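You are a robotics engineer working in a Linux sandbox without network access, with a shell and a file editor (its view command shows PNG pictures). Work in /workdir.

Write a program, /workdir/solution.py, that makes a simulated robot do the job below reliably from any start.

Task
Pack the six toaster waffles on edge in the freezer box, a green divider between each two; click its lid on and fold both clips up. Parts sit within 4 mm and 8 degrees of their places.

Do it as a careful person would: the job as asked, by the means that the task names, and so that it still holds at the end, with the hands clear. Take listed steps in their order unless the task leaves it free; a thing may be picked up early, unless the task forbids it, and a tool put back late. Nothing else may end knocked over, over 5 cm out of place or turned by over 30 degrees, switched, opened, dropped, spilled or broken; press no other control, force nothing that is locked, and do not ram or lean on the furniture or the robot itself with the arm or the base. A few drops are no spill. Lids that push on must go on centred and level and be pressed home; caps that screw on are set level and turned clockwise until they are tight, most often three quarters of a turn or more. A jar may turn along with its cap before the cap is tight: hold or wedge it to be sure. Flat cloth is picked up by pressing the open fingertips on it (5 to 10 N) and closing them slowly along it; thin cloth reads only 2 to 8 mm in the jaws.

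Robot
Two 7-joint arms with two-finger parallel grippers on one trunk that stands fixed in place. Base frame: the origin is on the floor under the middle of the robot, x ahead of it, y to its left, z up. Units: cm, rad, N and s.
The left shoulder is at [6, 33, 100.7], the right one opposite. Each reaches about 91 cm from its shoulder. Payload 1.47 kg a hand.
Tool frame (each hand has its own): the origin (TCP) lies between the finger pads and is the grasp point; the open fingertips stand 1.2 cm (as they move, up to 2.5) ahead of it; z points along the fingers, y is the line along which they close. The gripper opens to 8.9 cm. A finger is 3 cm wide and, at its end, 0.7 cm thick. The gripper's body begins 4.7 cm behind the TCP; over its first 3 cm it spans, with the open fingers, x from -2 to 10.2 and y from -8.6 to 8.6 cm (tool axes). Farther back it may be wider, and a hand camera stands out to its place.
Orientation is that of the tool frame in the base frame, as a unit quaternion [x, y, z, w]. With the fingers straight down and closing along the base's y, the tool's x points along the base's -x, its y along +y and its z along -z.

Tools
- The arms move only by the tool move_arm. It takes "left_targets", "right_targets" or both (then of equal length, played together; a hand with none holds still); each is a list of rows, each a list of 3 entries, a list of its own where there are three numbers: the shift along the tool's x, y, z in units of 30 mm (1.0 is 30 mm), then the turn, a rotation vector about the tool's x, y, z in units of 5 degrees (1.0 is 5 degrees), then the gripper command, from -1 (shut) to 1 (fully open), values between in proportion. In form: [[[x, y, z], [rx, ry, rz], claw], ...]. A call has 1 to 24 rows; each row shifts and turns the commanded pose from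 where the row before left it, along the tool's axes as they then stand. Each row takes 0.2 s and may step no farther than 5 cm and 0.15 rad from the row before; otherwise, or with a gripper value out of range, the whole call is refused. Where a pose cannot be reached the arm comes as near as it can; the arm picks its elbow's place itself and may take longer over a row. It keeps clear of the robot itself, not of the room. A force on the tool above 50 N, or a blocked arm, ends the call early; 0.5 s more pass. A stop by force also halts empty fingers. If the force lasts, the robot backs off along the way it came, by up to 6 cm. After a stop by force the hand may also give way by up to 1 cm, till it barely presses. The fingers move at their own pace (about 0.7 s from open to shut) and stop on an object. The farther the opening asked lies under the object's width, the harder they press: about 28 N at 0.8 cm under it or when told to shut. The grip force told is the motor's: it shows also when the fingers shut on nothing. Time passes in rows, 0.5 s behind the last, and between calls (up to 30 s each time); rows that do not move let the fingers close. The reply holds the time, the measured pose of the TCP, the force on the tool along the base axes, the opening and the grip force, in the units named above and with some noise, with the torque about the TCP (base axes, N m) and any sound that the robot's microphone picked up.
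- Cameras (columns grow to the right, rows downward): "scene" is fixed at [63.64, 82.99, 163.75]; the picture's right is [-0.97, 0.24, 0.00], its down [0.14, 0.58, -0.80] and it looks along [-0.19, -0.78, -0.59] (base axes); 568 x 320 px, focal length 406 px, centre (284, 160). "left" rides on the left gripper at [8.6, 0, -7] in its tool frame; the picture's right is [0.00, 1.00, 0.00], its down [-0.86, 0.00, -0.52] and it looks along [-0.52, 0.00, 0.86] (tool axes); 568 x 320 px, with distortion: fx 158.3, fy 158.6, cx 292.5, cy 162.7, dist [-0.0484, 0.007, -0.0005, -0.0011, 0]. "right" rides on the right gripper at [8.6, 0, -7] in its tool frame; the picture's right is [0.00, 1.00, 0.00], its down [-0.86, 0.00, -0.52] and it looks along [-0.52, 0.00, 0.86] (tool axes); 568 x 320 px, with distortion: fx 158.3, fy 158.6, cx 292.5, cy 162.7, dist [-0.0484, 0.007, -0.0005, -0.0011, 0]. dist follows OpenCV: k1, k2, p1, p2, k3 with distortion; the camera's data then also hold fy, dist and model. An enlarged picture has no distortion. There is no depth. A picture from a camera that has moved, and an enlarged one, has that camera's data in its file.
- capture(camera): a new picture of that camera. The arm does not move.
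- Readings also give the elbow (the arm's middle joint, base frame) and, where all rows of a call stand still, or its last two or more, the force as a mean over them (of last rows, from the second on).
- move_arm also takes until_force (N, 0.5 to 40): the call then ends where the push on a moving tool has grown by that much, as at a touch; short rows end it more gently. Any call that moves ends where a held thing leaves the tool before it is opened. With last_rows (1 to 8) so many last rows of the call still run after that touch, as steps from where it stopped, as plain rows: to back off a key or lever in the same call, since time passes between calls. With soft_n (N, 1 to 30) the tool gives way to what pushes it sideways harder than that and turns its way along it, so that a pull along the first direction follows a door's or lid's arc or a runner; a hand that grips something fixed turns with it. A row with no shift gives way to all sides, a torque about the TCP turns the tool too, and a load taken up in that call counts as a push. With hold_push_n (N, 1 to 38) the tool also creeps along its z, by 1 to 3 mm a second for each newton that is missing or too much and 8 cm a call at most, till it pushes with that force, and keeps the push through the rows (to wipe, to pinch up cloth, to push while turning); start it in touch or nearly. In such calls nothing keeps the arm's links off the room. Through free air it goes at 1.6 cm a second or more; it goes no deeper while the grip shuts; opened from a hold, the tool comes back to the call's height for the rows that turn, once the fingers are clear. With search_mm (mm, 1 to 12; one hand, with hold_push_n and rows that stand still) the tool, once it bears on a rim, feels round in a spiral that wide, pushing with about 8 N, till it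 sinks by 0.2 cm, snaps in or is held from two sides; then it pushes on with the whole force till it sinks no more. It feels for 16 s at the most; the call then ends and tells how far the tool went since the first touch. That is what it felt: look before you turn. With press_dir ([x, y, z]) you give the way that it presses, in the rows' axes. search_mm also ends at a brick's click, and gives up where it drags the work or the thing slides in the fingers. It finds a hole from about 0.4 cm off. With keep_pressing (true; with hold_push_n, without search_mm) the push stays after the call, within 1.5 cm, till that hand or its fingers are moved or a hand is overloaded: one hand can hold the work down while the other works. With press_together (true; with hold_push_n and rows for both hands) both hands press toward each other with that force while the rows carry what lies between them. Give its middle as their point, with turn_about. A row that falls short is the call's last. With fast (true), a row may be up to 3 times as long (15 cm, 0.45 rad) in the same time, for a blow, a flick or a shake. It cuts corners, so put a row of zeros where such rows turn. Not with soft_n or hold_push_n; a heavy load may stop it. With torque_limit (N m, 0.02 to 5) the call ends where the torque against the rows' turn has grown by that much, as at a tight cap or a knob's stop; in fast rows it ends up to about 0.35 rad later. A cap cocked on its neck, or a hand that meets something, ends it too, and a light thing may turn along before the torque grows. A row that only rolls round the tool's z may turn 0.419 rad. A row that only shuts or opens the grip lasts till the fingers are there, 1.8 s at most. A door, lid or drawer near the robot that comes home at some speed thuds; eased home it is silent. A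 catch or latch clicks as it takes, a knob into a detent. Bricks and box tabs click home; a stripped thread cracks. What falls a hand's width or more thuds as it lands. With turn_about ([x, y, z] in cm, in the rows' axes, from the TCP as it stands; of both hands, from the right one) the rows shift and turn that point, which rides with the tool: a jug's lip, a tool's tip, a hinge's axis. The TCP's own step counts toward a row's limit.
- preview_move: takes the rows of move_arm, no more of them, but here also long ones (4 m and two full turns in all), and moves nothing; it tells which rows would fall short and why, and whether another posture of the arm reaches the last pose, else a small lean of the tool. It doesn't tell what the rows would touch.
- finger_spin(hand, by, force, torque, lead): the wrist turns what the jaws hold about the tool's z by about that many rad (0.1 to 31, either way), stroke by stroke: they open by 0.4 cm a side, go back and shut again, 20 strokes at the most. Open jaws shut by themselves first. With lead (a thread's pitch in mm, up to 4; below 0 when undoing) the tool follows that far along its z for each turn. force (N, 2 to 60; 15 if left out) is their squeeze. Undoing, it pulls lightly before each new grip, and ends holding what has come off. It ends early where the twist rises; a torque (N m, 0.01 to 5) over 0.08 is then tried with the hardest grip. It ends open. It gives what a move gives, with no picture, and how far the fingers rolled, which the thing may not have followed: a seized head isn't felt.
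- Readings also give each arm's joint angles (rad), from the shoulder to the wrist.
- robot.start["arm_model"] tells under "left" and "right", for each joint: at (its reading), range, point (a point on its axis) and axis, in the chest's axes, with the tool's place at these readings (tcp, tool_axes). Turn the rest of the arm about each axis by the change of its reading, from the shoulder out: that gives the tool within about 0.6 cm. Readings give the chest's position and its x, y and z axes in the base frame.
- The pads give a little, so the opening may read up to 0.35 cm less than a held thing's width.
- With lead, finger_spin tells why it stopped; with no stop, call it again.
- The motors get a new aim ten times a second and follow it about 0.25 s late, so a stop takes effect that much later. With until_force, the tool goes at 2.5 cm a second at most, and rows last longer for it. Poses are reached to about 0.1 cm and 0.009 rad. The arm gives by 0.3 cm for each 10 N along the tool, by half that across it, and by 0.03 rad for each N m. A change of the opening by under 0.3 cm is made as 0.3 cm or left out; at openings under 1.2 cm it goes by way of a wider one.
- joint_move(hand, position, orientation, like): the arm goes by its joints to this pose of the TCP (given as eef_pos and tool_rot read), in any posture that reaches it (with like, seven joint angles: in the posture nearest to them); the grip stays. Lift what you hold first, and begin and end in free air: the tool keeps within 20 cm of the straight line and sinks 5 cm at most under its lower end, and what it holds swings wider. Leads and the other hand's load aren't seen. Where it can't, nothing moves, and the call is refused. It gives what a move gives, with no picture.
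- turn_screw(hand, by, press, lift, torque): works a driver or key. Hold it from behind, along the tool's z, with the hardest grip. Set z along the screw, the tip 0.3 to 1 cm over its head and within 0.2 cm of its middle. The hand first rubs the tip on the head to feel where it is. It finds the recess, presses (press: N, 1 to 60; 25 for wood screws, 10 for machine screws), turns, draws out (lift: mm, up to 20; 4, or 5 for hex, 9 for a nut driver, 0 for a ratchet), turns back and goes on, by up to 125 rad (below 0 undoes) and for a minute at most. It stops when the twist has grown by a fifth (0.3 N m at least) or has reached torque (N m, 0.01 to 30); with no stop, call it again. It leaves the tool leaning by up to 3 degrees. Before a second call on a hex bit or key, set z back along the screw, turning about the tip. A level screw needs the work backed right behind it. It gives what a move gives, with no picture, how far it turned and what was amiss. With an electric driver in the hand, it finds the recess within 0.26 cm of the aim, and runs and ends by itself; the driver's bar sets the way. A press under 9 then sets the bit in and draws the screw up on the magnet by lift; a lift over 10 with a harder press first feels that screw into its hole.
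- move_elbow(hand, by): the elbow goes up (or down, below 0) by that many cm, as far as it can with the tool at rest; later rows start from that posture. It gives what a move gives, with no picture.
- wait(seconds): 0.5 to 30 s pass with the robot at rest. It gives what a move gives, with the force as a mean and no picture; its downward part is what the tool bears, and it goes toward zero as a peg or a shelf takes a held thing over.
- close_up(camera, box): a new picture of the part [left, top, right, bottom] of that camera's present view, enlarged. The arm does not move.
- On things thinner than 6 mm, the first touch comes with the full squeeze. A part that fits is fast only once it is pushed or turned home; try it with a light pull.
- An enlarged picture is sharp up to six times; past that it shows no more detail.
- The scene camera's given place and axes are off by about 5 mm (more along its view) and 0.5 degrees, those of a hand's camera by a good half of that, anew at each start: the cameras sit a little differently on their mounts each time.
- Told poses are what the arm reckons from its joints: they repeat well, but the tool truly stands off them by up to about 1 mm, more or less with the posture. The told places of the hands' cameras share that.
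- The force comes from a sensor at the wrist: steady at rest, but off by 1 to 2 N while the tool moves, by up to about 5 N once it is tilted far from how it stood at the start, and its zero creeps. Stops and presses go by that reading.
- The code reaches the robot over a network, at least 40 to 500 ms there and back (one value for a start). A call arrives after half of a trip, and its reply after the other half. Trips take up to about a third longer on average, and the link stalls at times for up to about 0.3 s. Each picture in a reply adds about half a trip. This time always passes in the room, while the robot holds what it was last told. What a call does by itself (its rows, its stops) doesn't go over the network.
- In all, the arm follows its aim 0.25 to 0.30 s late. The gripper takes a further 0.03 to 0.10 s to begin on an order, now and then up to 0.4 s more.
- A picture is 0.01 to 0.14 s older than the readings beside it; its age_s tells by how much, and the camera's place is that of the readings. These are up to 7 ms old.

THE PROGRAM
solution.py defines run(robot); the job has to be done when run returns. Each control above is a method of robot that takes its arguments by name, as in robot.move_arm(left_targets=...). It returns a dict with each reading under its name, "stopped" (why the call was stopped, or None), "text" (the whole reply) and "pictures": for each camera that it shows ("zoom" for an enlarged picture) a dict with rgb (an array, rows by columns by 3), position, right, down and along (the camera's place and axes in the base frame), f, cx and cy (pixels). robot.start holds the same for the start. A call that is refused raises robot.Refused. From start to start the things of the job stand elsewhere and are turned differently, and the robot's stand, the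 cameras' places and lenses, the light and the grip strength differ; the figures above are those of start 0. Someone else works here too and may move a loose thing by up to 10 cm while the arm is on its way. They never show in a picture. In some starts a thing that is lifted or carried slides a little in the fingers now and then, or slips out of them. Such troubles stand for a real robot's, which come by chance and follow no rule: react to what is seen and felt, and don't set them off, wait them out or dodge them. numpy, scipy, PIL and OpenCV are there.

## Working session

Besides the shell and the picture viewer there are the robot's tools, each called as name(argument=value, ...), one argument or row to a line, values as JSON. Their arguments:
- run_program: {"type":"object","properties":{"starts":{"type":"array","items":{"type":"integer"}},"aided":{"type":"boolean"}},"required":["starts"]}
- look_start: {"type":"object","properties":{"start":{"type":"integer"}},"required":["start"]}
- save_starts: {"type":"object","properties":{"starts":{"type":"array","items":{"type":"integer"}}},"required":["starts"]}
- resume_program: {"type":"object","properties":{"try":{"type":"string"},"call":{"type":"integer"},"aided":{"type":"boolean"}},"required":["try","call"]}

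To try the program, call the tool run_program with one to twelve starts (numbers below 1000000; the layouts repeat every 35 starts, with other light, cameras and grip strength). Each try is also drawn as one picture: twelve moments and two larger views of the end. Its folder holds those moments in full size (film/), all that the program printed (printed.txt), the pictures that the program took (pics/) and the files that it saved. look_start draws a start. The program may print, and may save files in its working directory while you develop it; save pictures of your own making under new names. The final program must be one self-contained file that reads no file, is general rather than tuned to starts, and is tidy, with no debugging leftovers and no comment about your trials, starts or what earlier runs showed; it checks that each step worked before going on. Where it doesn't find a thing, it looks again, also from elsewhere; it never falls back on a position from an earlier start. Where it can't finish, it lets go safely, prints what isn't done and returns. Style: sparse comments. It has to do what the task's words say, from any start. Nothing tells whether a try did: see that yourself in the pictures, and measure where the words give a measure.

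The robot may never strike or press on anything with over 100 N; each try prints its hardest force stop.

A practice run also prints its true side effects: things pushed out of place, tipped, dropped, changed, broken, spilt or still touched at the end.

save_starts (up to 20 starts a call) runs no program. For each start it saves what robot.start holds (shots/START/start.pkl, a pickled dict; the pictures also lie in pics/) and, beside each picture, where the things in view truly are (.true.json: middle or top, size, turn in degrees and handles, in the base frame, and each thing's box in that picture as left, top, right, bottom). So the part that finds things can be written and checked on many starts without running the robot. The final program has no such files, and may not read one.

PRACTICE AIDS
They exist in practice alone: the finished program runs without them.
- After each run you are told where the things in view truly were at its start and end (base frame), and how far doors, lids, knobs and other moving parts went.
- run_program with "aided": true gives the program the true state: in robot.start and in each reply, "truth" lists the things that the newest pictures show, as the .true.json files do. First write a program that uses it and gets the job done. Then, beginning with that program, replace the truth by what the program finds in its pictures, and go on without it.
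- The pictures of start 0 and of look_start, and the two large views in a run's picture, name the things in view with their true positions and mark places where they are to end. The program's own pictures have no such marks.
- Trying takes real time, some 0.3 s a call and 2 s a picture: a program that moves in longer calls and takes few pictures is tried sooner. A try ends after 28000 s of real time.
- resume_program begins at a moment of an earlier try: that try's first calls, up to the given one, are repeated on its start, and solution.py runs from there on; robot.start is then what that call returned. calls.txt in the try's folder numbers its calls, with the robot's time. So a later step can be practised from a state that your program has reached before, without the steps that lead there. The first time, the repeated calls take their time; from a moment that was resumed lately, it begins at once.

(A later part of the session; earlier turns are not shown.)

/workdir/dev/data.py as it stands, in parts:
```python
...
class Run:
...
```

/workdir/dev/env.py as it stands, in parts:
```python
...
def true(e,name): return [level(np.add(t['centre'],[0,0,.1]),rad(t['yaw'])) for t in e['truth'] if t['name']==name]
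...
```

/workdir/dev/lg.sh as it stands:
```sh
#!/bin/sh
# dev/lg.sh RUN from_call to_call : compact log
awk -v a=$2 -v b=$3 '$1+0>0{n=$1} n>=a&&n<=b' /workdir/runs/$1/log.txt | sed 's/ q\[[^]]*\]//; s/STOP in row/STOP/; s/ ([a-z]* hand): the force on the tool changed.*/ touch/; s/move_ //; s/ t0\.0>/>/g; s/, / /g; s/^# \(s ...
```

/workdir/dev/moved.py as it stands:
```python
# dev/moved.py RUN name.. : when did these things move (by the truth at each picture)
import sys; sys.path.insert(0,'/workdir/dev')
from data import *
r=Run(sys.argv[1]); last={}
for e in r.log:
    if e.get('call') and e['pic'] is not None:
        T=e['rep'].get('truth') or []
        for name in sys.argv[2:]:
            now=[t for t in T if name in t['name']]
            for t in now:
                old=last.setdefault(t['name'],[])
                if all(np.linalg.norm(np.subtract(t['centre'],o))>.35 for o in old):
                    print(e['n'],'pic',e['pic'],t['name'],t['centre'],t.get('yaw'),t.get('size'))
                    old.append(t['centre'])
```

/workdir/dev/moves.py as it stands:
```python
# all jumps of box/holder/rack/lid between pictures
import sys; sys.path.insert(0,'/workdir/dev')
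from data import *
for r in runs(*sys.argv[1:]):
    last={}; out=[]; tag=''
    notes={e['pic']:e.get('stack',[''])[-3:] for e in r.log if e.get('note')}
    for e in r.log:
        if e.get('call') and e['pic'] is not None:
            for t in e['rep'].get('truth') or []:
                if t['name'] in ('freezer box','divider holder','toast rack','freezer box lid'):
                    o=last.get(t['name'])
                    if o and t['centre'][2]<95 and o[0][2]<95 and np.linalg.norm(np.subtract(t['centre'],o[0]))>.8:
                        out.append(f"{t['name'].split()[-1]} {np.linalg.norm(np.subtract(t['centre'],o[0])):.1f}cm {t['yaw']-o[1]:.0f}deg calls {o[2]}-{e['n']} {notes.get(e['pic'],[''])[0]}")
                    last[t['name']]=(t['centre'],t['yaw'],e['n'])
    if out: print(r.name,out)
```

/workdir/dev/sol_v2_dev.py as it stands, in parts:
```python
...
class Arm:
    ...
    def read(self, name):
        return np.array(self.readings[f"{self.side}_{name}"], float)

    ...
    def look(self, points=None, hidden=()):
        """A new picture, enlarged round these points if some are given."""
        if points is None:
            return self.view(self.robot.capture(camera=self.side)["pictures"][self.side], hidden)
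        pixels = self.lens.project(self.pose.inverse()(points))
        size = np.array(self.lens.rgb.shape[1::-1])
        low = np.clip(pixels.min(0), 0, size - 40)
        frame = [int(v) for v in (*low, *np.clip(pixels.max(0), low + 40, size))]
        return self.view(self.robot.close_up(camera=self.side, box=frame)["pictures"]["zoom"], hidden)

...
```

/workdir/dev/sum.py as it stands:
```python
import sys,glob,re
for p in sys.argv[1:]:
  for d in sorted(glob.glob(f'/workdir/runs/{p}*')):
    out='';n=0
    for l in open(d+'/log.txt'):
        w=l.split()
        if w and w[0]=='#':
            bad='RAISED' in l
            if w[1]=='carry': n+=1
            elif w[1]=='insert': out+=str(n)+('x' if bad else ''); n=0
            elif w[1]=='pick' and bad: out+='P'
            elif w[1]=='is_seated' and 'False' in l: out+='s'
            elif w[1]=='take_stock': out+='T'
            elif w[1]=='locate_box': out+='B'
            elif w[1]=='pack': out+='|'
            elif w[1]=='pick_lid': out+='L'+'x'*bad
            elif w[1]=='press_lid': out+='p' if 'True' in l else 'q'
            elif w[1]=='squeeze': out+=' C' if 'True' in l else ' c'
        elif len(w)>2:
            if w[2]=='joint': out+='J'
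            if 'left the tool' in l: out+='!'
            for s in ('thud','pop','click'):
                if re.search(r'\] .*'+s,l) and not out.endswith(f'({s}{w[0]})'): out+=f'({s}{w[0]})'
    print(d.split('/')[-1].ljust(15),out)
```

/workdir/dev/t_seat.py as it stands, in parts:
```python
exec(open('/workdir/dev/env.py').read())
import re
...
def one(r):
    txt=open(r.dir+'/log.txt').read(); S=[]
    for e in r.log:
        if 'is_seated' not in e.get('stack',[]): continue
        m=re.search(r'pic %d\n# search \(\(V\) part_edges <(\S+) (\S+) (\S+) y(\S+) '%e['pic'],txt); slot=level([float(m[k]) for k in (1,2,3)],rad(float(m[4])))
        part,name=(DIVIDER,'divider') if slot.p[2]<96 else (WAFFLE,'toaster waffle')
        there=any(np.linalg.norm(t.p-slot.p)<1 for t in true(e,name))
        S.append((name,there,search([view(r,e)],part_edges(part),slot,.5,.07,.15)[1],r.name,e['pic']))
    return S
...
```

run_program(
  starts=[2014,2015,2016,2018,2020,2021,2022,2023,2024,2025,2026,2028],
  aided=true,
)

```text
start 2014: the program ran to its end; ended at 369 s after 239 calls; force stops 0; side effects: none; picture: runs/022_start2014/film.png
truly, at the start (base frame, cm): freezer box middle [58.3, -27.1, 94.3], turned -82.0 degrees; divider middle [38.4, -15.5, 95.3], turned -51.0 degrees; divider middle [41.2, -13.2, 95.3], turned -51.0 degrees; divider middle [44.0, -10.9, 95.3], turned -51.0 degrees; divider middle [46.8, -8.7, 95.3], turned -51.0 degrees; divider middle [49.6, -6.4, 95.3], turned -51.0 degrees; toaster waffle middle [27.3, -9.0, 96.7], turned -48.0 degrees; toaster waffle middle [30.1, -6.5, 96.7], turned -48.0 degrees; toaster waffle middle [32.8, -4.0, 96.7], turned -48.0 degrees; toaster waffle middle [35.6, -1.6, 96.7],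 turned -48.0 degrees; toaster waffle middle [38.3, 0.9, 96.7], turned -48.0 degrees; toaster waffle middle [41.1, 3.4, 96.7], turned -48.0 degrees; freezer box lid middle [74.6, -42.7, 94.5], turned 110.0 degrees; toast rack middle [34.2, -2.8, 93.2], turned -48.0 degrees; divider holder middle [44.0, -10.9, 92.4], turned -51.0 degrees; batter bowl middle [52.8, 13.0, 95.5], turned -135.0 degrees
truly, at the end (base frame, cm): freezer box middle [58.3, -27.7, 94.3], turned -83.0 degrees; divider middle [64.5, -26.9, 95.1], turned -83.0 degrees; divider middle [61.4, -27.3, 95.1], turned -83.0 degrees; divider middle [58.3, -27.7, 95.1], turned -83.0 degrees; divider middle [55.2, -28.1, 95.1], turned -84.0 degrees; divider middle [52.1, -28.5, 95.1], turned -84.0 degrees; toaster waffle middle [66.1, -26.9, 96.4], turned -83.0 degrees; toaster waffle middle [62.8, -27.3, 96.3], turned -83.0 degrees; toaster waffle middle [59.8, -27.7, 96.3], turned -83.0 degrees; toaster waffle middle [56.7, -28.0, 96.4], turned -83.0 degrees; toaster waffle middle [53.6, -28.4, 96.4], turned -83.0 degrees; toaster waffle middle [50.5, -28.8, 96.4], turned -83.0 degrees; freezer box lid middle [58.3, -27.7, 100.7], turned 97.0 degrees; right box clip middle [59.0, -33.9, 97.4], turned to -0.0 degrees (shut 0.0, open 90.0); left box clip middle [57.6, -21.6, 97.4], turned to -0.0 degrees (shut 0.0, open 90.0)
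truly, parts that move: left box clip turns from 0 (shut) to 90 (open) degrees: 90 at the start, -0 to 90 on the way, -0 at the end; right box clip turns from 0 (shut) to 90 (open) degrees: 90 at the start, -0 to 90 on the way, -0 at the end
Done: the box is packed, its lid is on and both clips are up.

start 2015: the program ran to its end; ended at 256 s after 156 calls; force stops 0; side effects: none; picture: runs/022_start2015/film.png
truly, at the start (base frame, cm): freezer box middle [65.4, -31.2, 94.3], turned -50.0 degrees; divider middle [47.3, -26.8, 95.3], turned -54.0 degrees; divider middle [50.2, -24.7, 95.3], turned -54.0 degrees; divider middle [53.1, -22.6, 95.3], turned -54.0 degrees; divider middle [56.0, -20.4, 95.3], turned -54.0 degrees; divider middle [58.9, -18.3, 95.3], turned -54.0 degrees; toaster waffle middle [36.3, -18.1, 96.7], turned -46.0 degrees; toaster waffle middle [39.0, -15.6, 96.7], turned -46.0 degrees; toaster waffle middle [41.7, -13.0, 96.7], turned -46.0 degrees; toaster waffle middle [44.3, -10.5, 96.7], turned -46.0 degrees; toaster waffle middle [47.0, -7.9, 96.7], turned -46.0 degrees; toaster waffle middle [49.7, -5.3, 96.7], turned -46.0 degrees; freezer box lid middle [78.0, -45.1, 94.5], turned 149.0 degrees; toast rack middle [43.0, -11.7, 93.2], turned -46.0 degrees; batter bowl middle [59.9, 5.9, 95.5], turned -135.0 degrees; divider holder middle [53.1, -22.6, 92.4], turned -54.0 degrees
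truly, at the end (base frame, cm): freezer box middle [64.3, -31.4, 94.3], turned -46.0 degrees; divider middle [71.8, -38.6, 94.0], turned -42.0 degrees; divider middle [65.6, -30.3, 95.0], turned -46.0 degrees; divider middle [68.8, -27.2, 95.1], turned -46.0 degrees; divider middle [66.6, -29.3, 95.1], turned -46.0 degrees; divider middle [64.3, -31.5, 95.1], turned -46.0 degrees; toaster waffle middle [36.3, -18.1, 96.7], turned -46.0 degrees; toaster waffle middle [39.0, -15.6, 96.7], turned -46.0 degrees; toaster waffle middle [41.7, -13.0, 96.7], turned -46.0 degrees; toaster waffle middle [44.3, -10.5, 96.7], turned -46.0 degrees; toaster waffle middle [47.0, -7.9, 96.7], turned -46.0 degrees; toaster waffle middle [49.7, -5.3, 96.7], turned -46.0 degrees; freezer box lid middle [78.2, -45.3, 94.5], turned 149.0 degrees; left box clip middle [58.9, -25.8, 95.9], turned to 90.0 degrees (shut 0.0, open 90.0); divider holder middle [53.4, -22.3, 92.4], turned -54.0 degrees; toast rack middle [43.0, -11.7, 93.2], turned -46.0 degrees
truly, parts that move: left box clip turns from 0 (shut) to 90 (open) degrees: 90 at the start, 90 to 90 on the way, 90 at the end; right box clip turns from 0 (shut) to 90 (open) degrees: 90 at the start, 90 to 90 on the way, 90 at the end
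Stopped: no divider stands within reach, and 2 more are needed. Not done: packing the dividers, packing the waffles, clicking the lid on, folding the clips up.

start 2016: the program ran to its end; ended at 200 s after 125 calls; force stops 0; side effects: none; picture: runs/022_start2016/film.png
truly, at the start (base frame, cm): freezer box middle [58.2, -27.3, 94.3], turned -44.0 degrees; divider middle [40.2, -17.8, 95.3], turned -48.0 degrees; divider middle [42.9, -15.4, 95.3], turned -48.0 degrees; divider middle [45.6, -13.0, 95.3], turned -48.0 degrees; divider middle [48.3, -10.6, 95.3], turned -48.0 degrees; divider middle [50.9, -8.2, 95.3], turned -48.0 degrees; toaster waffle middle [29.4, -11.2, 96.7], turned -45.0 degrees; toaster waffle middle [32.0, -8.6, 96.7], turned -45.0 degrees; toaster waffle middle [34.6, -6.0, 96.7], turned -45.0 degrees; toaster waffle middle [37.3, -3.4, 96.7], turned -45.0 degrees; toaster waffle middle [39.9, -0.8, 96.7], turned -45.0 degrees; toaster waffle middle [42.5, 1.8, 96.7], turned -45.0 degrees; freezer box lid middle [76.9, -42.1, 94.5], turned 55.0 degrees; toast rack middle [36.0, -4.7, 93.2], turned -45.0 degrees; batter bowl middle [52.8, 13.0, 95.5], turned -135.0 degrees; divider holder middle [45.6, -13.0, 92.4], turned -48.0 degrees
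truly, at the end (base frame, cm): freezer box middle [55.8, -30.0, 94.3], turned -43.0 degrees; divider middle [60.1, -25.5, 95.1], turned -43.0 degrees; divider middle [57.9, -27.8, 95.1], turned -43.0 degrees; divider middle [55.9, -30.0, 95.1], turned -43.0 degrees; divider middle [52.8, -33.3, 95.0], turned -43.0 degrees; divider middle [51.6, -34.6, 95.1], turned -43.0 degrees; toaster waffle middle [29.4, -11.2, 96.7], turned -45.0 degrees; toaster waffle middle [32.0, -8.6, 96.7], turned -45.0 degrees; toaster waffle middle [34.6, -6.0, 96.7], turned -45.0 degrees; toaster waffle middle [37.3, -3.4, 96.7], turned -45.0 degrees; toaster waffle middle [39.9, -0.8, 96.7], turned -45.0 degrees; toaster waffle middle [42.5, 1.8, 96.7], turned -45.0 degrees; freezer box lid middle [76.9, -42.1, 94.5], turned 55.0 degrees; left box clip middle [50.1, -24.7, 95.9], turned to 90.0 degrees (shut 0.0, open 90.0); right box clip middle [61.6, -35.4, 95.9], turned to 90.0 degrees (shut 0.0, open 90.0)
truly, parts that move: left box clip turns from 0 (shut) to 90 (open) degrees: 90 at the start, 90 to 90 on the way, 90 at the end; right box clip turns from 0 (shut) to 90 (open) degrees: 90 at the start, 90 to 90 on the way, 90 at the end
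Trying again: stopped in row 3 (right hand): the held thing left the tool; the commanded pose is now the measured one
Stopped: no divider stands within reach, and 1 more are needed. Not done: packing the dividers, packing the waffles, clicking the lid on, folding the clips up.

start 2018: the program ran to its end; ended at 242 s after 132 calls; force stops 0; side effects: none; picture: runs/022_start2018/film.png
truly, at the start (base frame, cm): freezer box middle [57.8, -26.2, 94.3], turned -46.0 degrees; divider middle [43.5, -16.5, 95.3], turned -48.0 degrees; divider middle [46.1, -14.1, 95.3], turned -48.0 degrees; divider middle [48.8, -11.7, 95.3], turned -48.0 degrees; divider middle [51.5, -9.3, 95.3], turned -48.0 degrees; divider middle [54.2, -6.9, 95.3], turned -48.0 degrees; toaster waffle middle [29.9, -9.5, 96.7], turned -41.0 degrees; toaster waffle middle [32.3, -6.7, 96.7], turned -41.0 degrees; toaster waffle middle [34.7, -3.8, 96.7], turned -41.0 degrees; toaster waffle middle [37.1, -1.0, 96.7], turned -41.0 degrees; toaster waffle middle [39.6, 1.8, 96.7], turned -41.0 degrees; toaster waffle middle [42.0, 4.6, 96.7], turned -41.0 degrees; freezer box lid middle [78.7, -47.4, 94.5], turned 74.0 degrees; toast rack middle [35.9, -2.4, 93.2], turned -41.0 degrees; batter bowl middle [52.8, 13.0, 95.5], turned -135.0 degrees; divider holder middle [48.8, -11.7, 92.4], turned -48.0 degrees
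truly, at the end (base frame, cm): freezer box middle [51.8, -34.7, 94.3], turned -46.0 degrees; divider middle [56.3, -30.5, 95.1], turned -46.0 degrees; divider middle [54.2, -32.6, 95.1], turned -46.0 degrees; divider middle [51.9, -34.7, 95.1], turned -46.0 degrees; divider middle [49.5, -36.8, 95.1], turned -46.0 degrees; divider middle [54.2, -31.5, 98.6], turned -43.0 degrees; toaster waffle middle [29.9, -9.5, 96.7], turned -41.0 degrees; toaster waffle middle [32.3, -6.7, 96.7], turned -41.0 degrees; toaster waffle middle [34.7, -3.8, 96.7], turned -41.0 degrees; toaster waffle middle [37.1, -1.0, 96.7], turned -41.0 degrees; toaster waffle middle [39.6, 1.8, 96.7], turned -41.0 degrees; toaster waffle middle [42.0, 4.6, 96.7], turned -41.0 degrees; freezer box lid middle [78.7, -47.4, 94.5], turned 74.0 degrees; left box clip middle [46.4, -29.0, 95.9], turned to 90.0 degrees (shut 0.0, open 90.0); right box clip middle [57.2, -40.4, 95.9], turned to 90.0 degrees (shut 0.0, open 90.0)
truly, parts that move: left box clip turns from 0 (shut) to 90 (open) degrees: 90 at the start, 90 to 90 on the way, 90 at the end; right box clip turns from 0 (shut) to 90 (open) degrees: 90 at the start, 90 to 90 on the way, 90 at the end
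Stopped: no divider stands within reach, and 1 more are needed. Not done: packing the dividers, packing the waffles, clicking the lid on, folding the clips up.

start 2020: the program ran to its end; ended at 376 s after 236 calls; force stops 0; side effects: none; picture: runs/022_start2020/film.png
truly, at the start (base frame, cm): freezer box middle [59.3, -23.0, 94.3], turned -42.0 degrees; divider middle [43.9, -20.4, 95.3], turned -33.0 degrees; divider middle [45.8, -17.4, 95.3], turned -33.0 degrees; divider middle [47.7, -14.3, 95.3], turned -33.0 degrees; divider middle [49.7, -11.3, 95.3], turned -33.0 degrees; divider middle [51.6, -8.3, 95.3], turned -33.0 degrees; toaster waffle middle [27.6, -6.8, 96.7], turned -60.0 degrees; toaster waffle middle [30.9, -4.9, 96.7], turned -60.0 degrees; toaster waffle middle [34.1, -3.1, 96.7], turned -60.0 degrees; toaster waffle middle [37.3, -1.3, 96.7], turned -60.0 degrees; toaster waffle middle [40.5, 0.5, 96.7], turned -60.0 degrees; toaster waffle middle [43.7, 2.4, 96.7], turned -60.0 degrees; freezer box lid middle [74.3, -40.0, 94.5], turned 141.0 degrees; toast rack middle [35.7, -2.2, 93.2], turned -60.0 degrees; batter bowl middle [52.8, 13.0, 95.5], turned -135.0 degrees; divider holder middle [47.7, -14.3, 92.4], turned -33.0 degrees
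truly, at the end (base frame, cm): freezer box middle [59.1, -23.1, 94.3], turned -42.0 degrees; divider middle [63.3, -18.5, 95.1], turned -42.0 degrees; divider middle [61.2, -20.9, 95.1], turned -42.0 degrees; divider middle [59.1, -23.1, 95.1], turned -42.0 degrees; divider middle [57.1, -25.5, 95.1], turned -42.0 degrees; divider middle [55.0, -27.8, 95.1], turned -42.0 degrees; toaster waffle middle [64.2, -17.4, 96.4], turned 138.0 degrees; toaster waffle middle [62.2, -19.7, 96.4], turned 138.0 degrees; toaster waffle middle [60.0, -22.0, 96.4], turned 138.0 degrees; toaster waffle middle [58.0, -24.3, 96.4], turned 138.0 degrees; toaster waffle middle [55.9, -26.6, 96.4], turned -42.0 degrees; toaster waffle middle [54.0, -28.9, 96.4], turned -41.0 degrees; freezer box lid middle [59.1, -23.1, 100.7], turned 138.0 degrees; left box clip middle [54.5, -19.0, 97.4], turned to -0.0 degrees (shut 0.0, open 90.0); divider holder middle [48.0, -14.3, 92.4], turned -33.0 degrees
truly, parts that move: left box clip turns from 0 (shut) to 90 (open) degrees: 90 at the start, -0 to 90 on the way, -0 at the end; right box clip turns from 0 (shut) to 90 (open) degrees: 90 at the start, -0 to 90 on the way, -0 at the end
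Done: the box is packed, its lid is on and both clips are up.

start 2021: the program ran to its end; ended at 370 s after 234 calls; force stops 0; side effects: none; picture: runs/022_start2021/film.png
truly, at the start (base frame, cm): freezer box middle [62.8, -29.7, 94.3], turned -52.0 degrees; divider middle [46.1, -20.8, 95.3], turned -55.0 degrees; divider middle [49.0, -18.7, 95.3], turned -55.0 degrees; divider middle [52.0, -16.6, 95.3], turned -55.0 degrees; divider middle [54.9, -14.6, 95.3], turned -55.0 degrees; divider middle [57.9, -12.5, 95.3], turned -55.0 degrees; toaster waffle middle [34.1, -13.3, 96.7], turned -49.0 degrees; toaster waffle middle [36.9, -10.9, 96.7], turned -49.0 degrees; toaster waffle middle [39.7, -8.4, 96.7], turned -49.0 degrees; toaster waffle middle [42.5, -6.0, 96.7], turned -49.0 degrees; toaster waffle middle [45.3, -3.5, 96.7], turned -49.0 degrees; toaster waffle middle [48.0, -1.1, 96.7], turned -49.0 degrees; freezer box lid middle [77.5, -49.1, 94.5], turned 24.0 degrees; heat dial middle [76.0, 44.5, 96.9], turned to 0.0 degrees (shut 0.0, open 180.0); left box clip middle [58.0, -23.5, 95.9], turned to 90.0 degrees (shut 0.0, open 90.0); batter bowl middle [56.4, 9.4, 95.5], turned -135.0 degrees
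truly, at the end (base frame, cm): freezer box middle [62.7, -29.8, 94.3], turned -52.0 degrees; divider middle [60.3, -31.8, 95.1], turned -52.0 degrees; divider middle [57.8, -33.7, 95.1], turned -52.0 degrees; toaster waffle middle [61.4, -30.7, 96.4], turned -52.0 degrees; toaster waffle middle [59.1, -32.6, 96.4], turned -52.0 degrees; toaster waffle middle [56.5, -34.5, 96.4], turned -52.0 degrees; freezer box lid middle [62.7, -29.8, 100.7], turned 128.0 degrees; left box clip middle [58.9, -24.9, 97.4], turned to -0.0 degrees (shut 0.0, open 90.0); divider holder middle [52.1, -16.5, 92.4], turned -55.0 degrees
truly, parts that move: heat dial turns from 0 (shut) to 180 (open) degrees: 0 at the start, 0 to 0 on the way, 0 at the end; left box clip turns from 0 (shut) to 90 (open) degrees: 90 at the start, -0 to 90 on the way, -0 at the end; right box clip turns from 0 (shut) to 90 (open) degrees: 90 at the start, -0 to 90 on the way, -0 at the end
Done: the box is packed, its lid is on and both clips are up.

start 2022: the program ran to its end; ended at 453 s after 233 calls; force stops 0; side effects: none; picture: runs/022_start2022/film.png
truly, at the start (base frame, cm): freezer box middle [63.0, -29.5, 94.3], turned -66.0 degrees; divider middle [42.9, -23.7, 95.3], turned -47.0 degrees; divider middle [45.5, -21.2, 95.3], turned -47.0 degrees; divider middle [48.2, -18.8, 95.3], turned -47.0 degrees; divider middle [50.8, -16.3, 95.3], turned -47.0 degrees; divider middle [53.4, -13.9, 95.3], turned -47.0 degrees; toaster waffle middle [31.0, -11.6, 96.7], turned -51.0 degrees; toaster waffle middle [33.9, -9.3, 96.7], turned -51.0 degrees; toaster waffle middle [36.8, -7.0, 96.7], turned -51.0 degrees; toaster waffle middle [39.6, -4.7, 96.7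], turned -51.0 degrees; toaster waffle middle [42.5, -2.4, 96.7], turned -51.0 degrees; toaster waffle middle [45.4, 0.0, 96.7], turned -51.0 degrees; freezer box lid middle [77.9, -49.3, 94.5], turned 139.0 degrees; toast rack middle [38.2, -5.8, 93.2], turned -51.0 degrees; right box clip middle [66.2, -36.7, 95.9], turned to 90.0 degrees (shut 0.0, open 90.0); divider holder middle [48.2, -18.8, 92.4], turned -47.0 degrees
truly, at the end (base frame, cm): freezer box middle [63.4, -29.6, 94.3], turned -67.0 degrees; divider middle [69.2, -27.2, 95.1], turned -67.0 degrees; divider middle [66.3, -28.4, 95.1], turned -67.0 degrees; divider middle [63.4, -29.7, 95.1], turned -67.0 degrees; divider middle [60.6, -30.8, 95.1], turned -67.0 degrees; divider middle [57.7, -32.1, 95.1], turned -67.0 degrees; toaster waffle middle [70.5, -26.7, 96.4], turned -67.0 degrees; toaster waffle middle [67.8, -27.9, 96.3], turned -67.0 degrees; toaster waffle middle [64.9, -29.1, 96.3], turned -67.0 degrees; toaster waffle middle [62.0, -30.1, 96.4], turned -67.0 degrees; toaster waffle middle [59.2, -31.5, 96.3], turned -67.0 degrees; toaster waffle middle [56.3, -32.7, 96.4], turned -67.0 degrees; freezer box lid middle [63.4, -29.6, 100.7], turned 113.0 degrees; divider holder middle [47.7, -19.2, 92.4], turned -46.0 degrees; right box clip middle [65.8, -35.3, 97.4], turned to 0.0 degrees (shut 0.0, open 90.0); left box clip middle [61.0, -23.9, 97.4], turned to -0.0 degrees (shut 0.0, open 90.0)
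truly, parts that move: right box clip turns from 0 (shut) to 90 (open) degrees: 90 at the start, 0 to 90 on the way, 0 at the end; left box clip turns from 0 (shut) to 90 (open) degrees: 90 at the start, -0 to 90 on the way, -0 at the end
Done: the box is packed, its lid is on and both clips are up.

start 2023: the program ran to its end; ended at 403 s after 247 calls; force stops 0; side effects: none; picture: runs/022_start2023/film.png
truly, at the start (base frame, cm): freezer box middle [55.3, -25.5, 94.3], turned -43.0 degrees; divider middle [38.0, -21.3, 95.3], turned -44.0 degrees; divider middle [40.5, -18.7, 95.3], turned -44.0 degrees; divider middle [43.0, -16.1, 95.3], turned -44.0 degrees; divider middle [45.5, -13.5, 95.3], turned -44.0 degrees; divider middle [48.0, -10.9, 95.3], turned -44.0 degrees; toaster waffle middle [30.7, -8.6, 96.7], turned -39.0 degrees; toaster waffle middle [33.1, -5.8, 96.7], turned -39.0 degrees; toaster waffle middle [35.4, -2.9, 96.7], turned -39.0 degrees; toaster waffle middle [37.8, -0.1, 96.7], turned -39.0 degrees; toaster waffle middle [40.1, 2.8, 96.7], turned -39.0 degrees; toaster waffle middle [42.5, 5.7, 96.7], turned -39.0 degrees; freezer box lid middle [72.6, -40.3, 94.5], turned 163.0 degrees; toast rack middle [36.6, -1.5, 93.2], turned -39.0 degrees; divider holder middle [43.0, -16.1, 92.4], turned -44.0 degrees; batter bowl middle [52.8, 13.0, 95.5], turned -135.0 degrees
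truly, at the end (base frame, cm): freezer box middle [55.5, -25.9, 94.3], turned -44.0 degrees; divider middle [59.8, -21.5, 95.1], turned -43.0 degrees; divider middle [57.7, -23.8, 95.1], turned -43.0 degrees; divider middle [55.6, -26.0, 95.1], turned -43.0 degrees; divider middle [53.5, -28.2, 95.1], turned -44.0 degrees; divider middle [51.3, -30.5, 95.1], turned -43.0 degrees; toaster waffle middle [60.9, -20.3, 96.3], turned -44.0 degrees; toaster waffle middle [58.8, -22.7, 96.3], turned -44.0 degrees; toaster waffle middle [56.6, -25.0, 96.3], turned -44.0 degrees; toaster waffle middle [54.6, -27.1, 96.3], turned -44.0 degrees; toaster waffle middle [52.5, -29.5, 96.3], turned -44.0 degrees; toaster waffle middle [50.3, -31.8, 96.3], turned -44.0 degrees; freezer box lid middle [55.5, -25.9, 100.7], turned 136.0 degrees; left box clip middle [51.1, -21.7, 97.4], turned to -0.0 degrees (shut 0.0, open 90.0); right box clip middle [60.0, -30.2, 97.4], turned to -0.0 degrees (shut 0.0, open 90.0); divider holder middle [43.3, -15.8, 92.4], turned -45.0 degrees
truly, parts that move: right box clip turns from 0 (shut) to 90 (open) degrees: 90 at the start, -0 to 90 on the way, -0 at the end; left box clip turns from 0 (shut) to 90 (open) degrees: 90 at the start, -0 to 90 on the way, -0 at the end
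Done: the box is packed, its lid is on and both clips are up.

start 2024: the program ran to its end; ended at 381 s after 245 calls; force stops 0; side effects: none; picture: runs/022_start2024/film.png
truly, at the start (base frame, cm): freezer box middle [59.6, -18.6, 94.3], turned 140.0 degrees; divider middle [46.2, -10.9, 95.3], turned -39.0 degrees; divider middle [48.4, -8.1, 95.3], turned -39.0 degrees; divider middle [50.7, -5.3, 95.3], turned -39.0 degrees; divider middle [53.0, -2.5, 95.3], turned -39.0 degrees; divider middle [55.2, 0.3, 95.3], turned -39.0 degrees; toaster waffle middle [30.6, -5.8, 96.7], turned -45.0 degrees; toaster waffle middle [33.3, -3.1, 96.7], turned -45.0 degrees; toaster waffle middle [35.9, -0.5, 96.7], turned -45.0 degrees; toaster waffle middle [38.5, 2.1, 96.7], turned -45.0 degrees; toaster waffle middle [41.1, 4.7, 96.7], turned -45.0 degrees; toaster waffle middle [43.7, 7.3, 96.7], turned -45.0 degrees; freezer box lid middle [73.9, -35.7, 94.5], turned -156.0 degrees; toast rack middle [37.2, 0.8, 93.2], turned -45.0 degrees; divider holder middle [50.7, -5.3, 92.4], turned -39.0 degrees; right box clip middle [53.6, -13.5, 95.9], turned to 90.0 degrees (shut 0.0, open 90.0)
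truly, at the end (base frame, cm): freezer box middle [59.6, -18.4, 94.3], turned 140.0 degrees; divider middle [63.6, -13.6, 95.1], turned -40.0 degrees; divider middle [61.6, -16.0, 95.1], turned -40.0 degrees; divider middle [59.6, -18.4, 95.1], turned -39.0 degrees; divider middle [57.6, -20.8, 95.1], turned -39.0 degrees; divider middle [55.7, -23.2, 95.1], turned -40.0 degrees; toaster waffle middle [64.7, -12.6, 96.3], turned -40.0 degrees; toaster waffle middle [62.6, -14.7, 96.4], turned -40.0 degrees; toaster waffle middle [60.8, -17.3, 96.4], turned -40.0 degrees; toaster waffle middle [58.6, -19.7, 96.4], turned -40.0 degrees; toaster waffle middle [56.8, -22.0, 96.3], turned -40.0 degrees; toaster waffle middle [54.8, -24.6, 96.3], turned -40.0 degrees; freezer box lid middle [59.6, -18.4, 100.7], turned -40.0 degrees; right box clip middle [54.9, -14.5, 97.4], turned to -0.0 degrees (shut 0.0, open 90.0); batter bowl middle [56.4, 16.5, 95.5], turned -135.0 degrees
truly, parts that move: right box clip turns from 0 (shut) to 90 (open) degrees: 90 at the start, -0 to 90 on the way, -0 at the end; left box clip turns from 0 (shut) to 90 (open) degrees: 90 at the start, -0 to 90 on the way, -0 at the end
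Trying again: stopped in row 1 (right hand): the held thing left the tool; the commanded pose is now the measured one
Done: the box is packed, its lid is on and both clips are up.

start 2025: the program ran to its end; ended at 469 s after 243 calls; force stops 0; side effects: none; picture: runs/022_start2025/film.png
truly, at the start (base frame, cm): freezer box middle [63.6, -20.2, 94.3], turned -49.0 degrees; divider middle [43.6, -17.9, 95.3], turned -41.0 degrees; divider middle [46.0, -15.2, 95.3], turned -41.0 degrees; divider middle [48.3, -12.5, 95.3], turned -41.0 degrees; divider middle [50.7, -9.8, 95.3], turned -41.0 degrees; divider middle [53.0, -7.0, 95.3], turned -41.0 degrees; toaster waffle middle [31.4, -6.3, 96.7], turned -40.0 degrees; toaster waffle middle [33.7, -3.4, 96.7], turned -40.0 degrees; toaster waffle middle [36.1, -0.6, 96.7], turned -40.0 degrees; toaster waffle middle [38.5, 2.2, 96.7], turned -40.0 degrees; toaster waffle middle [40.8, 5.1, 96.7], turned -40.0 degrees; toaster waffle middle [43.2, 7.9, 96.7], turned -40.0 degrees; freezer box lid middle [78.8, -42.5, 94.5], turned -144.0 degrees; toast rack middle [37.3, 0.8, 93.2], turned -40.0 degrees; divider holder middle [48.3, -12.5, 92.4], turned -41.0 degrees; batter bowl middle [56.4, 16.5, 95.5], turned -135.0 degrees
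truly, at the end (base frame, cm): freezer box middle [63.7, -20.2, 94.3], turned -50.0 degrees; divider middle [68.6, -16.3, 95.1], turned -51.0 degrees; divider middle [66.2, -18.3, 95.1], turned -50.0 degrees; divider middle [63.8, -20.3, 95.1], turned -50.0 degrees; divider middle [61.4, -22.3, 95.1], turned -50.0 degrees; divider middle [59.0, -24.3, 95.1], turned -50.0 degrees; toaster waffle middle [69.8, -15.3, 96.3], turned -50.0 degrees; toaster waffle middle [67.4, -17.5, 96.3], turned -50.0 degrees; toaster waffle middle [64.9, -19.4, 96.3], turned -50.0 degrees; toaster waffle middle [62.7, -21.2, 96.3], turned -50.0 degrees; toaster waffle middle [60.1, -23.3, 96.3], turned -50.0 degrees; toaster waffle middle [57.7, -25.3, 96.3], turned -50.0 degrees; freezer box lid middle [63.7, -20.2, 100.7], turned -50.0 degrees; batter bowl middle [56.4, 16.5, 95.5], turned -135.0 degrees
truly, parts that move: left box clip turns from 0 (shut) to 90 (open) degrees: 90 at the start, -0 to 90 on the way, -0 at the end; right box clip turns from 0 (shut) to 90 (open) degrees: 90 at the start, -0 to 90 on the way, -0 at the end
Done: the box is packed, its lid is on and both clips are up.

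start 2026: the program ran to its end; ended at 387 s after 260 calls; force stops 0; side effects: none; picture: runs/022_start2026/film.png
truly, at the start (base frame, cm): freezer box middle [64.5, -19.7, 94.3], turned -49.0 degrees; divider middle [44.9, -12.4, 95.3], turned -60.0 degrees; divider middle [48.0, -10.6, 95.3], turned -60.0 degrees; divider middle [51.1, -8.8, 95.3], turned -60.0 degrees; divider middle [54.2, -7.0, 95.3], turned -60.0 degrees; divider middle [57.3, -5.2, 95.3], turned -60.0 degrees; toaster waffle middle [37.6, -2.9, 96.7], turned -47.0 degrees; toaster waffle middle [40.3, -0.4, 96.7], turned -47.0 degrees; toaster waffle middle [43.0, 2.1, 96.7], turned -47.0 degrees; toaster waffle middle [45.7, 4.6, 96.7], turned -47.0 degrees; toaster waffle middle [48.5, 7.1, 96.7], turned -47.0 degrees; toaster waffle middle [51.2, 9.6, 96.7], turned -47.0 degrees; freezer box lid middle [83.2, -37.1, 94.5], turned -145.0 degrees; toast rack middle [44.4, 3.4, 93.2], turned -47.0 degrees; divider holder middle [51.1, -8.8, 92.4], turned -60.0 degrees; left box clip middle [59.3, -13.8, 95.9], turned to 90.0 degrees (shut 0.0, open 90.0)
truly, at the end (base frame, cm): freezer box middle [64.4, -20.0, 94.3], turned -50.0 degrees; divider middle [69.2, -16.0, 95.1], turned -50.0 degrees; divider middle [66.8, -18.0, 95.1], turned -51.0 degrees; divider middle [64.4, -20.0, 95.1], turned -50.0 degrees; divider middle [62.0, -22.0, 95.1], turned -50.0 degrees; divider middle [59.6, -24.0, 95.1], turned -50.0 degrees; toaster waffle middle [70.3, -15.0, 96.3], turned -50.0 degrees; toaster waffle middle [67.9, -17.1, 96.3], turned -50.0 degrees; toaster waffle middle [65.6, -19.1, 96.4], turned -50.0 degrees; toaster waffle middle [63.1, -21.1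, 96.3], turned -50.0 degrees; toaster waffle middle [60.9, -23.1, 96.3], turned -50.0 degrees; toaster waffle middle [58.5, -25.0, 96.3], turned -50.0 degrees; freezer box lid middle [64.4, -20.0, 100.7], turned -50.0 degrees; batter bowl middle [59.9, 20.0, 95.5], turned -135.0 degrees
truly, parts that move: left box clip turns from 0 (shut) to 90 (open) degrees: 90 at the start, -0 to 90 on the way, -0 at the end; right box clip turns from 0 (shut) to 90 (open) degrees: 90 at the start, -0 to 90 on the way, -0 at the end
Done: the box is packed, its lid is on and both clips are up.

start 2028: the program ran to its end; ended at 370 s after 234 calls; force stops 0; side effects: none; picture: runs/022_start2028/film.png
truly, at the start (base frame, cm): freezer box middle [62.7, -23.0, 94.3], turned -58.0 degrees; divider middle [46.5, -16.4, 95.3], turned -30.0 degrees; divider middle [48.3, -13.3, 95.3], turned -30.0 degrees; divider middle [50.1, -10.1, 95.3], turned -30.0 degrees; divider middle [51.9, -7.0, 95.3], turned -30.0 degrees; divider middle [53.6, -3.9, 95.3], turned -30.0 degrees; toaster waffle middle [32.9, -6.7, 96.7], turned -46.0 degrees; toaster waffle middle [35.6, -4.1, 96.7], turned -46.0 degrees; toaster waffle middle [38.2, -1.5, 96.7], turned -46.0 degrees; toaster waffle middle [40.9, 1.1, 96.7], turned -46.0 degrees; toaster waffle middle [43.5, 3.6, 96.7], turned -46.0 degrees; toaster waffle middle [46.2, 6.2, 96.7], turned -46.0 degrees; freezer box lid middle [74.9, -38.8, 94.5], turned -45.0 degrees; toast rack middle [39.5, -0.2, 93.2], turned -46.0 degrees; divider holder middle [50.1, -10.1, 92.4], turned -30.0 degrees; left box clip middle [58.5, -16.4, 95.9], turned to 90.0 degrees (shut 0.0, open 90.0)
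truly, at the end (base frame, cm): freezer box middle [62.8, -23.0, 94.3], turned -60.0 degrees; divider middle [68.2, -19.9, 95.1], turned -60.0 degrees; divider middle [65.5, -21.4, 95.1], turned -60.0 degrees; divider middle [62.9, -23.0, 95.1], turned -60.0 degrees; divider middle [60.2, -24.6, 95.1], turned -60.0 degrees; divider middle [57.5, -26.2, 95.1], turned -60.0 degrees; toaster waffle middle [69.6, -19.2, 96.3], turned -60.0 degrees; toaster waffle middle [66.8, -20.5, 96.4], turned -60.0 degrees; toaster waffle middle [64.3, -22.3, 96.3], turned -60.0 degrees; toaster waffle middle [61.4, -23.7, 96.4], turned -60.0 degrees; toaster waffle middle [58.9, -25.5, 96.3], turned -60.0 degrees; toaster waffle middle [56.1, -26.7, 96.4], turned -60.0 degrees; freezer box lid middle [62.8, -23.0, 100.7], turned -60.0 degrees; right box clip middle [65.9, -28.3, 97.4], turned to -0.0 degrees (shut 0.0, open 90.0); left box clip middle [59.7, -17.6, 97.4], turned to -0.0 degrees (shut 0.0, open 90.0); batter bowl middle [56.4, 16.5, 95.5], turned -135.0 degrees
truly, parts that move: left box clip turns from 0 (shut) to 90 (open) degrees: 90 at the start, 0 to 90 on the way, -0 at the end; right box clip turns from 0 (shut) to 90 (open) degrees: 90 at the start, -0 to 90 on the way, -0 at the end
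Done: the box is packed, its lid is on and both clips are up.
```

```bash
cd /workdir; python dev/sum.py 022; python dev/moves.py 022; for r in 2015 2016 2018; do python dev/moved.py 022_start$r 'freezer box' holder | grep -v lid; echo; done
```

```text
022_start2014   11111|11J1111|Lp(click228)(click230) C
022_start2015   B1sTB1sT1T1T1T|
022_start2016   111B1!sT1T|
022_start2018   1311B1sT|
022_start2020   11111|111111|Lp(click223)(click227) C
022_start2021   11111|111111|Lp(click223)(click225) C
022_start2022   11111|111111|Lp(click221)(click224) C
022_start2023   11111|111111|Lp(click236)(click238) C
022_start2024   1111!1xsT1|111111|Lp(click234)(click236) C
022_start2025   11111|111111|Lp(click229)(click234) C
022_start2026   11113|111111|BLp(click248)(click251) C
022_start2028   11111|111111|Lp(click219)(click225) C
022_start2015 ['box 2.6cm 0deg calls 46-54 pack']
022_start2016 ['box 2.9cm 0deg calls 71-76 insert']
022_start2018 ['box 9.6cm 1deg calls 97-102 insert']
4 pic 0 freezer box [65.4, -31.2, 94.3] -50.0 [11.0, 19.2, 6.6]
4 pic 0 divider holder [53.1, -22.6, 92.4] -54.0 [8.0, 16.4, 2.8]
54 pic 20 freezer box [63.5, -33.0, 94.3] -50.0 [11.0, 19.2, 6.6]
83 pic 30 freezer box [64.0, -32.8, 98.5] -51.0 [11.0, 19.2, 6.6]
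85 pic 31 freezer box [64.3, -31.4, 94.3] -46.0 [11.0, 19.2, 6.6]
140 pic 48 divider holder [53.4, -22.3, 92.4] -54.0 [8.0, 16.4, 2.8]

3 pic 0 freezer box [58.2, -27.3, 94.3] -44.0 [11.0, 19.2, 6.6]
3 pic 0 divider holder [45.6, -13.0, 92.4] -48.0 [8.0, 16.4, 2.8]
76 pic 21 freezer box [56.3, -29.4, 94.3] -43.0 [11.0, 19.2, 6.6]
76 pic 21 divider holder [45.9, -12.7, 92.4] -50.0 [8.0, 16.4, 2.8]
94 pic 26 freezer box [55.8, -30.0, 94.3] -43.0 [11.0, 19.2, 6.6]

3 pic 0 freezer box [57.8, -26.2, 94.3] -46.0 [11.0, 19.2, 6.6]
3 pic 0 divider holder [48.8, -11.7, 92.4] -48.0 [8.0, 16.4, 2.8]
102 pic 26 freezer box [52.4, -34.1, 94.3] -46.0 [11.0, 19.2, 6.6]
102 pic 26 divider holder [48.5, -12.0, 92.4] -47.0 [8.0, 16.4, 2.8]
124 pic 34 freezer box [52.4, -34.2, 98.6] -46.0 [11.0, 19.2, 6.6]
126 pic 35 freezer box [51.8, -34.7, 94.3] -46.0 [11.0, 19.2, 6.6]
```

```bash
cd /workdir && dev/lg.sh 022_start2018 100 112; echo; dev/lg.sh 022_start2015 1 44 | grep -v 'part_edges\|look_closely\|sight_part'
```

```text
100 t186.7 r n4 p[53.53 -6.78 102.33] F[-0.7 1.1 -0.5] o0.28/25.5  
# pick ( divider <54.07 -6.94 95.40 y-47.2> <-0.40 0.00 3.47 y0.0 t15.0>) -> <-0.41 -0.00 3.40 y0.0 t15.0>
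101 t189.2 r n8 p[53.02 -30.32 107.33] F[-0.3 2.3 -0.6] o0.32/25.6  
# search box_edges (<56.25 -26.24 91.10 y-49.8> 0.15)
103 t192.2 r n8 p[47.06 -32.46 113.97] F[-1.1 0.8 0.1] o8.88/0.0  
105 t194.7 r n2 p[52.78 -27.1 114.13] F[-1.2 0.7 0.5] o8.88/0.0  
107 t196.7 r n2 p[58.59 -21.63 113.99] F[-1.0 0.2 0.0] o8.88/0.2  
# search box_edges (<52.55 -34.39 91.10 y-46.4> 0.79)
# search box_edges (<52.35 -34.19 91.10 y-46.4> 0.72)
109 t200.6 r n7 p[41.65 -39.32 114.05] F[-1.3 0.9 0.1] o8.88/0.0  
111 t202.5 r n2 p[47.43 -34.05 113.98] F[-1.2 0.8 0.1] o8.88/0.1  

1 t5.5 l n22 p[33.1 45.02 120.58] F[0.0 -0.1 0.2] o8.89/0.2  
2 t11.0 r n24 p[46.4 -22.36 117.92] F[0.0 0.2 -0.6] o8.89/0.0  
3 t12.8 r n5 p[48.22 -17.26 117.84] F[-0.1 -0.2 -0.9] o8.89/0.0  
# search box_edges (<75.80 -43.65 91.10 y-51.4> 0.53)
# search lid_edges (<79.00 -46.05 91.10 y-32.1> 0.88)
5 t15.5 r n1 p[48.23 -17.3 117.86] F[-0.1 -0.3 -1.1] o8.89/0.1  
6 t18.1 r n9 p[55.4 -36.57 109.08] F[0.0 0.0 -0.4] o8.89/0.0  
8 t21.6 r n12 p[59.93 -34.48 109.06] F[0.0 -0.1 0.0] o8.89/0.0  
10 t23.9 r n6 p[46.42 -34.13 116.98] F[-0.4 -0.5 -0.6] o8.89/0.1  
12 t27.5 r n12 p[55.51 -32.28 109.03] F[0.1 -0.2 0.6] o8.89/0.1  
# mount_error ((V V V V) (<55.40 -36.57 109.08 y73.8 t25.1> <59.93 -34.48 109.06 y-1.6 t0.1> <46.42 -34.13 116.98 y-2.1 t46.0> <55.51 -32.28 109.03 y-
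# get_bearings () -> None
14 t31.1 r n9 p[52.64 -39.33 113.99] F[0.1 -0.1 -0.5] o8.89/0.1  
16 t32.9 r n2 p[58.83 -34.49 113.99] F[0.1 0.0 -0.3] o8.89/0.0  
18 t35.2 r n2 p[65.03 -29.68 114.04] F[0.2 0.0 -0.5] o8.89/0.0  
# search row_edges (<53.00 -22.65 95.40 y-51.4> 0.32)
# search row_edges (<53.00 -22.45 95.40 y-51.4> 0.40)
20 t38.5 r n6 p[41.97 -28.46 114.11] F[0.2 0.1 -0.4] o8.89/0.0  
22 t40.8 r n2 p[48.1 -23.46 113.98] F[-0.1 0.2 -0.5] o8.89/0.0  
24 t43.1 r n2 p[54.39 -18.63 114.05] F[-0.1 0.0 -0.9] o8.89/0.1  
# search row_edges (<53.00 -22.45 95.40 y-55.3> 0.39)
# search row_edges (<53.20 -22.65 95.40 y-53.6> 0.44)
# locate ( dividers row_edges <63.80 -34.65 95.40 y-51.4> 0.35 ()) -> <53.20 -22.65 95.40 y-53.6>
# find_stand ( divider) -> (<47.40 -26.92 95.40 y-53.6> <50.30 -24.79 95.40 y-53.6> <53.20 -22.65 95.40 y-53.6> <56.10 -20.51 95.40 y-53.6> <59.00 -18
26 t47.6 r n11 p[46.9 -26.26 103.77] F[0.4 0.0 0.2] o1.75/0.1  
28 t50.5 r n2 p[46.78 -26.0 99.22] F[0.1 -0.1 0.3] o1.75/0.0  
29 t51.7 r n1 p[46.79 -25.89 99.25] F[-0.2 -0.1 -0.2] o0.27/24.7  
30 t53.2 r n4 p[46.85 -25.92 102.74] F[0.2 -0.1 -0.3] o0.27/25.5  
# pick ( divider <47.40 -26.92 95.40 y-53.6> <-0.89 0.00 3.81 y0.0 t35.0>) -> <-0.96 0.00 3.85 y0.0 t35.0>
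31 t56.3 r n11 p[80.09 -39.01 107.76] F[0.8 0.2 -0.9] o0.27/25.0  
# search box_edges (<75.95 -42.60 91.10 y-43.4> 0.24)
33 t58.8 r n6 p[64.62 -47.74 114.04] F[0.0 0.2 -0.6] o8.85/0.1  
35 t61.1 r n2 p[70.83 -42.83 114.13] F[0.0 0.2 -0.6] o8.85/0.1  
37 t62.6 r n2 p[77.05 -38.12 114.28] F[-0.3 -0.3 0.7] o8.85/0.0  
# search box_edges (<65.40 -31.25 91.10 y-51.4> 0.63)
# search box_edges (<65.40 -31.05 91.10 y-50.1> 0.44)
39 t66.2 r n6 p[54.32 -36.2 113.97] F[0.0 0.0 -0.5] o8.85/0.0  
41 t68.5 r n2 p[60.38 -31.31 113.93] F[0.2 0.0 -0.8] o8.85/0.0  
43 t70.0 r n2 p[66.52 -26.21 113.99] F[0.2 -0.1 -0.6] o8.85/0.0  
# search box_edges (<65.40 -31.05 91.10 y-50.1> 0.76)
# search box_edges (<65.40 -31.05 91.10 y-50.1> 0.56)
# locate ( box box_edges <75.80 -43.65 91.10 y-51.4> 0.40) -> <65.40 -31.05 91.10 y-50.1>
# locate_box () -> None
# sight_box () -> None
```

```bash
cd /workdir; cat > /tmp/b.py <<'E'
exec(open('/workdir/dev/env.py').read())
import re
for name in ('022_start2018','022_start2026','021_start2013'):
    r=Run(name); L=open(r.dir+'/log.txt').read().split('\n'); print(name)
    for i,l in enumerate(L):
        if l.startswith('# lead_in') and 'False' in l:
            for m in L[i-5:i]:
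                if m.startswith('# fit'): print('   ',m[-45:])
                else: print('   ',re.sub(r' q\[.*?\]| \(right hand\).*|move_ ','',m)[:110])
            k=[int(m.split()[-1]) for m in L[:i] if 'close_up' in m][-1]
            e=[e for e in r.log if e.get('note') and e['pic']==k][0]
            b=true(e,'freezer box')[0]; d=max(true(e,'divider'),key=lambda p:p.p[2])
            print('  true box',b.p,np.degrees(b.yaw).round(),'seen',[m for m in L[:i] if 'fit (V box' in m][-1][-42:],'true held',d.p,np.degrees(d.yaw).round(),'pic',k)
E
python /tmp/b.py; n=$(grep -n 'left the tool' runs/022_start2024/log.txt | head -1 | cut -d: -f1);  sed -n "$((n-4)),$((n+1))p" runs/022_start2024/log.txt | sed 's/ q\[[^]]*\]//' | cut -c1-150; grep take_stock runs/022_start2024/log.txt
```

```text
022_start2018
    ) -> (<59.60 -23.95 103.93 y-46.1 t0.2> 0.78)
    # carry ( divider <-0.40 0.00 3.47 y0.0 t15.0> 3.10) -> <0.07 0.15 3.47 y-0.0 t15.0>
    47 t87.6 r n1 p[59.78, -23.78, 107.41] F[-1.0, 1.4, -0.9] o0.28/24.7  
    48 t90.7 r n11 p[59.78, -23.76, 104.76] F[-1.1, 1.6, -0.6] o0.28/25.6  
    49 t93.8 r n14 p[59.99, -23.93, 104.59] F[-1.0, 1.7, 0.0] o0.28/24.6  STOP in row 11
  true box [ 57.8 -26.2  94.4] -46.0 seen -> (<57.72 -26.32 91.10 y-45.9 t0.0> 0.68) true held [ 60.  -24.2 103.9] -46.0 pic 15
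    ) -> (<60.07 -24.21 103.97 y-45.7 t0.8> 0.72)
    # carry ( divider <0.07 0.15 3.47 y-0.0 t15.0> 3.10) -> <0.10 0.08 3.47 y-0.0 t15.0>
    52 t96.8 r n1 p[60.07, -23.86, 107.37] F[-0.8, 1.5, -1.1] o0.28/24.7  
    53 t100.6 r n11 p[60.1, -23.88, 104.91] F[-1.0, 1.4, -0.6] o0.28/25.2  
    54 t103.7 r n14 p[60.26, -23.98, 104.82] F[-1.5, 1.5, 1.9] o0.28/25.2  STOP in row 11
  true box [ 57.9 -26.2  94.4] -46.0 seen -> (<57.84 -26.36 91.10 y-46.2 t0.0> 0.53) true held [ 60.4 -24.5 103.9] -46.0 pic 16
022_start2026
    ) -> (<59.92 -23.57 104.00 y-49.0 t0.2> 0.78)
    # carry ( divider <-0.41 -0.00 3.45 y0.0 t15.0> -6.20) -> <-0.10 -0.18 3.45 y0.0 t15.0>
    98 t147.6 r n1 p[59.51, -23.51, 107.35] F[0.4, 0.6, -1.5] o0.27/23.7  
    99 t150.4 r n11 p[59.49, -23.4, 104.75] F[0.1, 0.7, -1.2] o0.27/23.7  
    100 t153.2 r n14 p[59.72, -23.6, 104.61] F[-1.1, 1.5, 0.2] o0.27/24.0  STOP in row 11
  true box [ 64.5 -19.8  94.4] -49.0 seen -> (<64.67 -19.66 91.10 y-48.9 t0.0> 0.61) true held [ 60.1 -24.  104. ] -49.0 pic 27
021_start2013
81 t137.5 move_ r n2 p[54.53, 0.4, 98.9] F[0.3, 0.6, 0.1] o1.8/0.1  
82 t138.6 move_ r n1 p[54.53, 0.4, 98.89] F[0.3, 0.3, 0.2] o0.28/24.7  
83 t140.0 move_ r n4 p[54.55, 0.43, 102.42] F[0.2, 0.4, 0.1] o0.36/0.1  
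# pick ( divider <55.02 0.36 95.40 y-37.9 t0.0> <-0.40 0.00 3.47 y0.0 t15.0>) -> <-0.41 -0.00 3.49 y0.0 t15.0>
84 t140.9 move_ r n8 p[54.56, 0.43, 104.28] F[0.4, 0.4, 0.1] o0.0/22.3  STOP in row 1 (right hand): the held thing left the tool; the commanded pose i
# carry ( divider <-0.41 -0.00 3.49 y0.0 t15.0> -6.20) RAISED Setback('stopped in row 1 (right hand): the held thing left the tool; the commanded pose
# take_stock ( divider 1) -> (<55.00 0.07 95.40 y-37.9 t0.0>)
```

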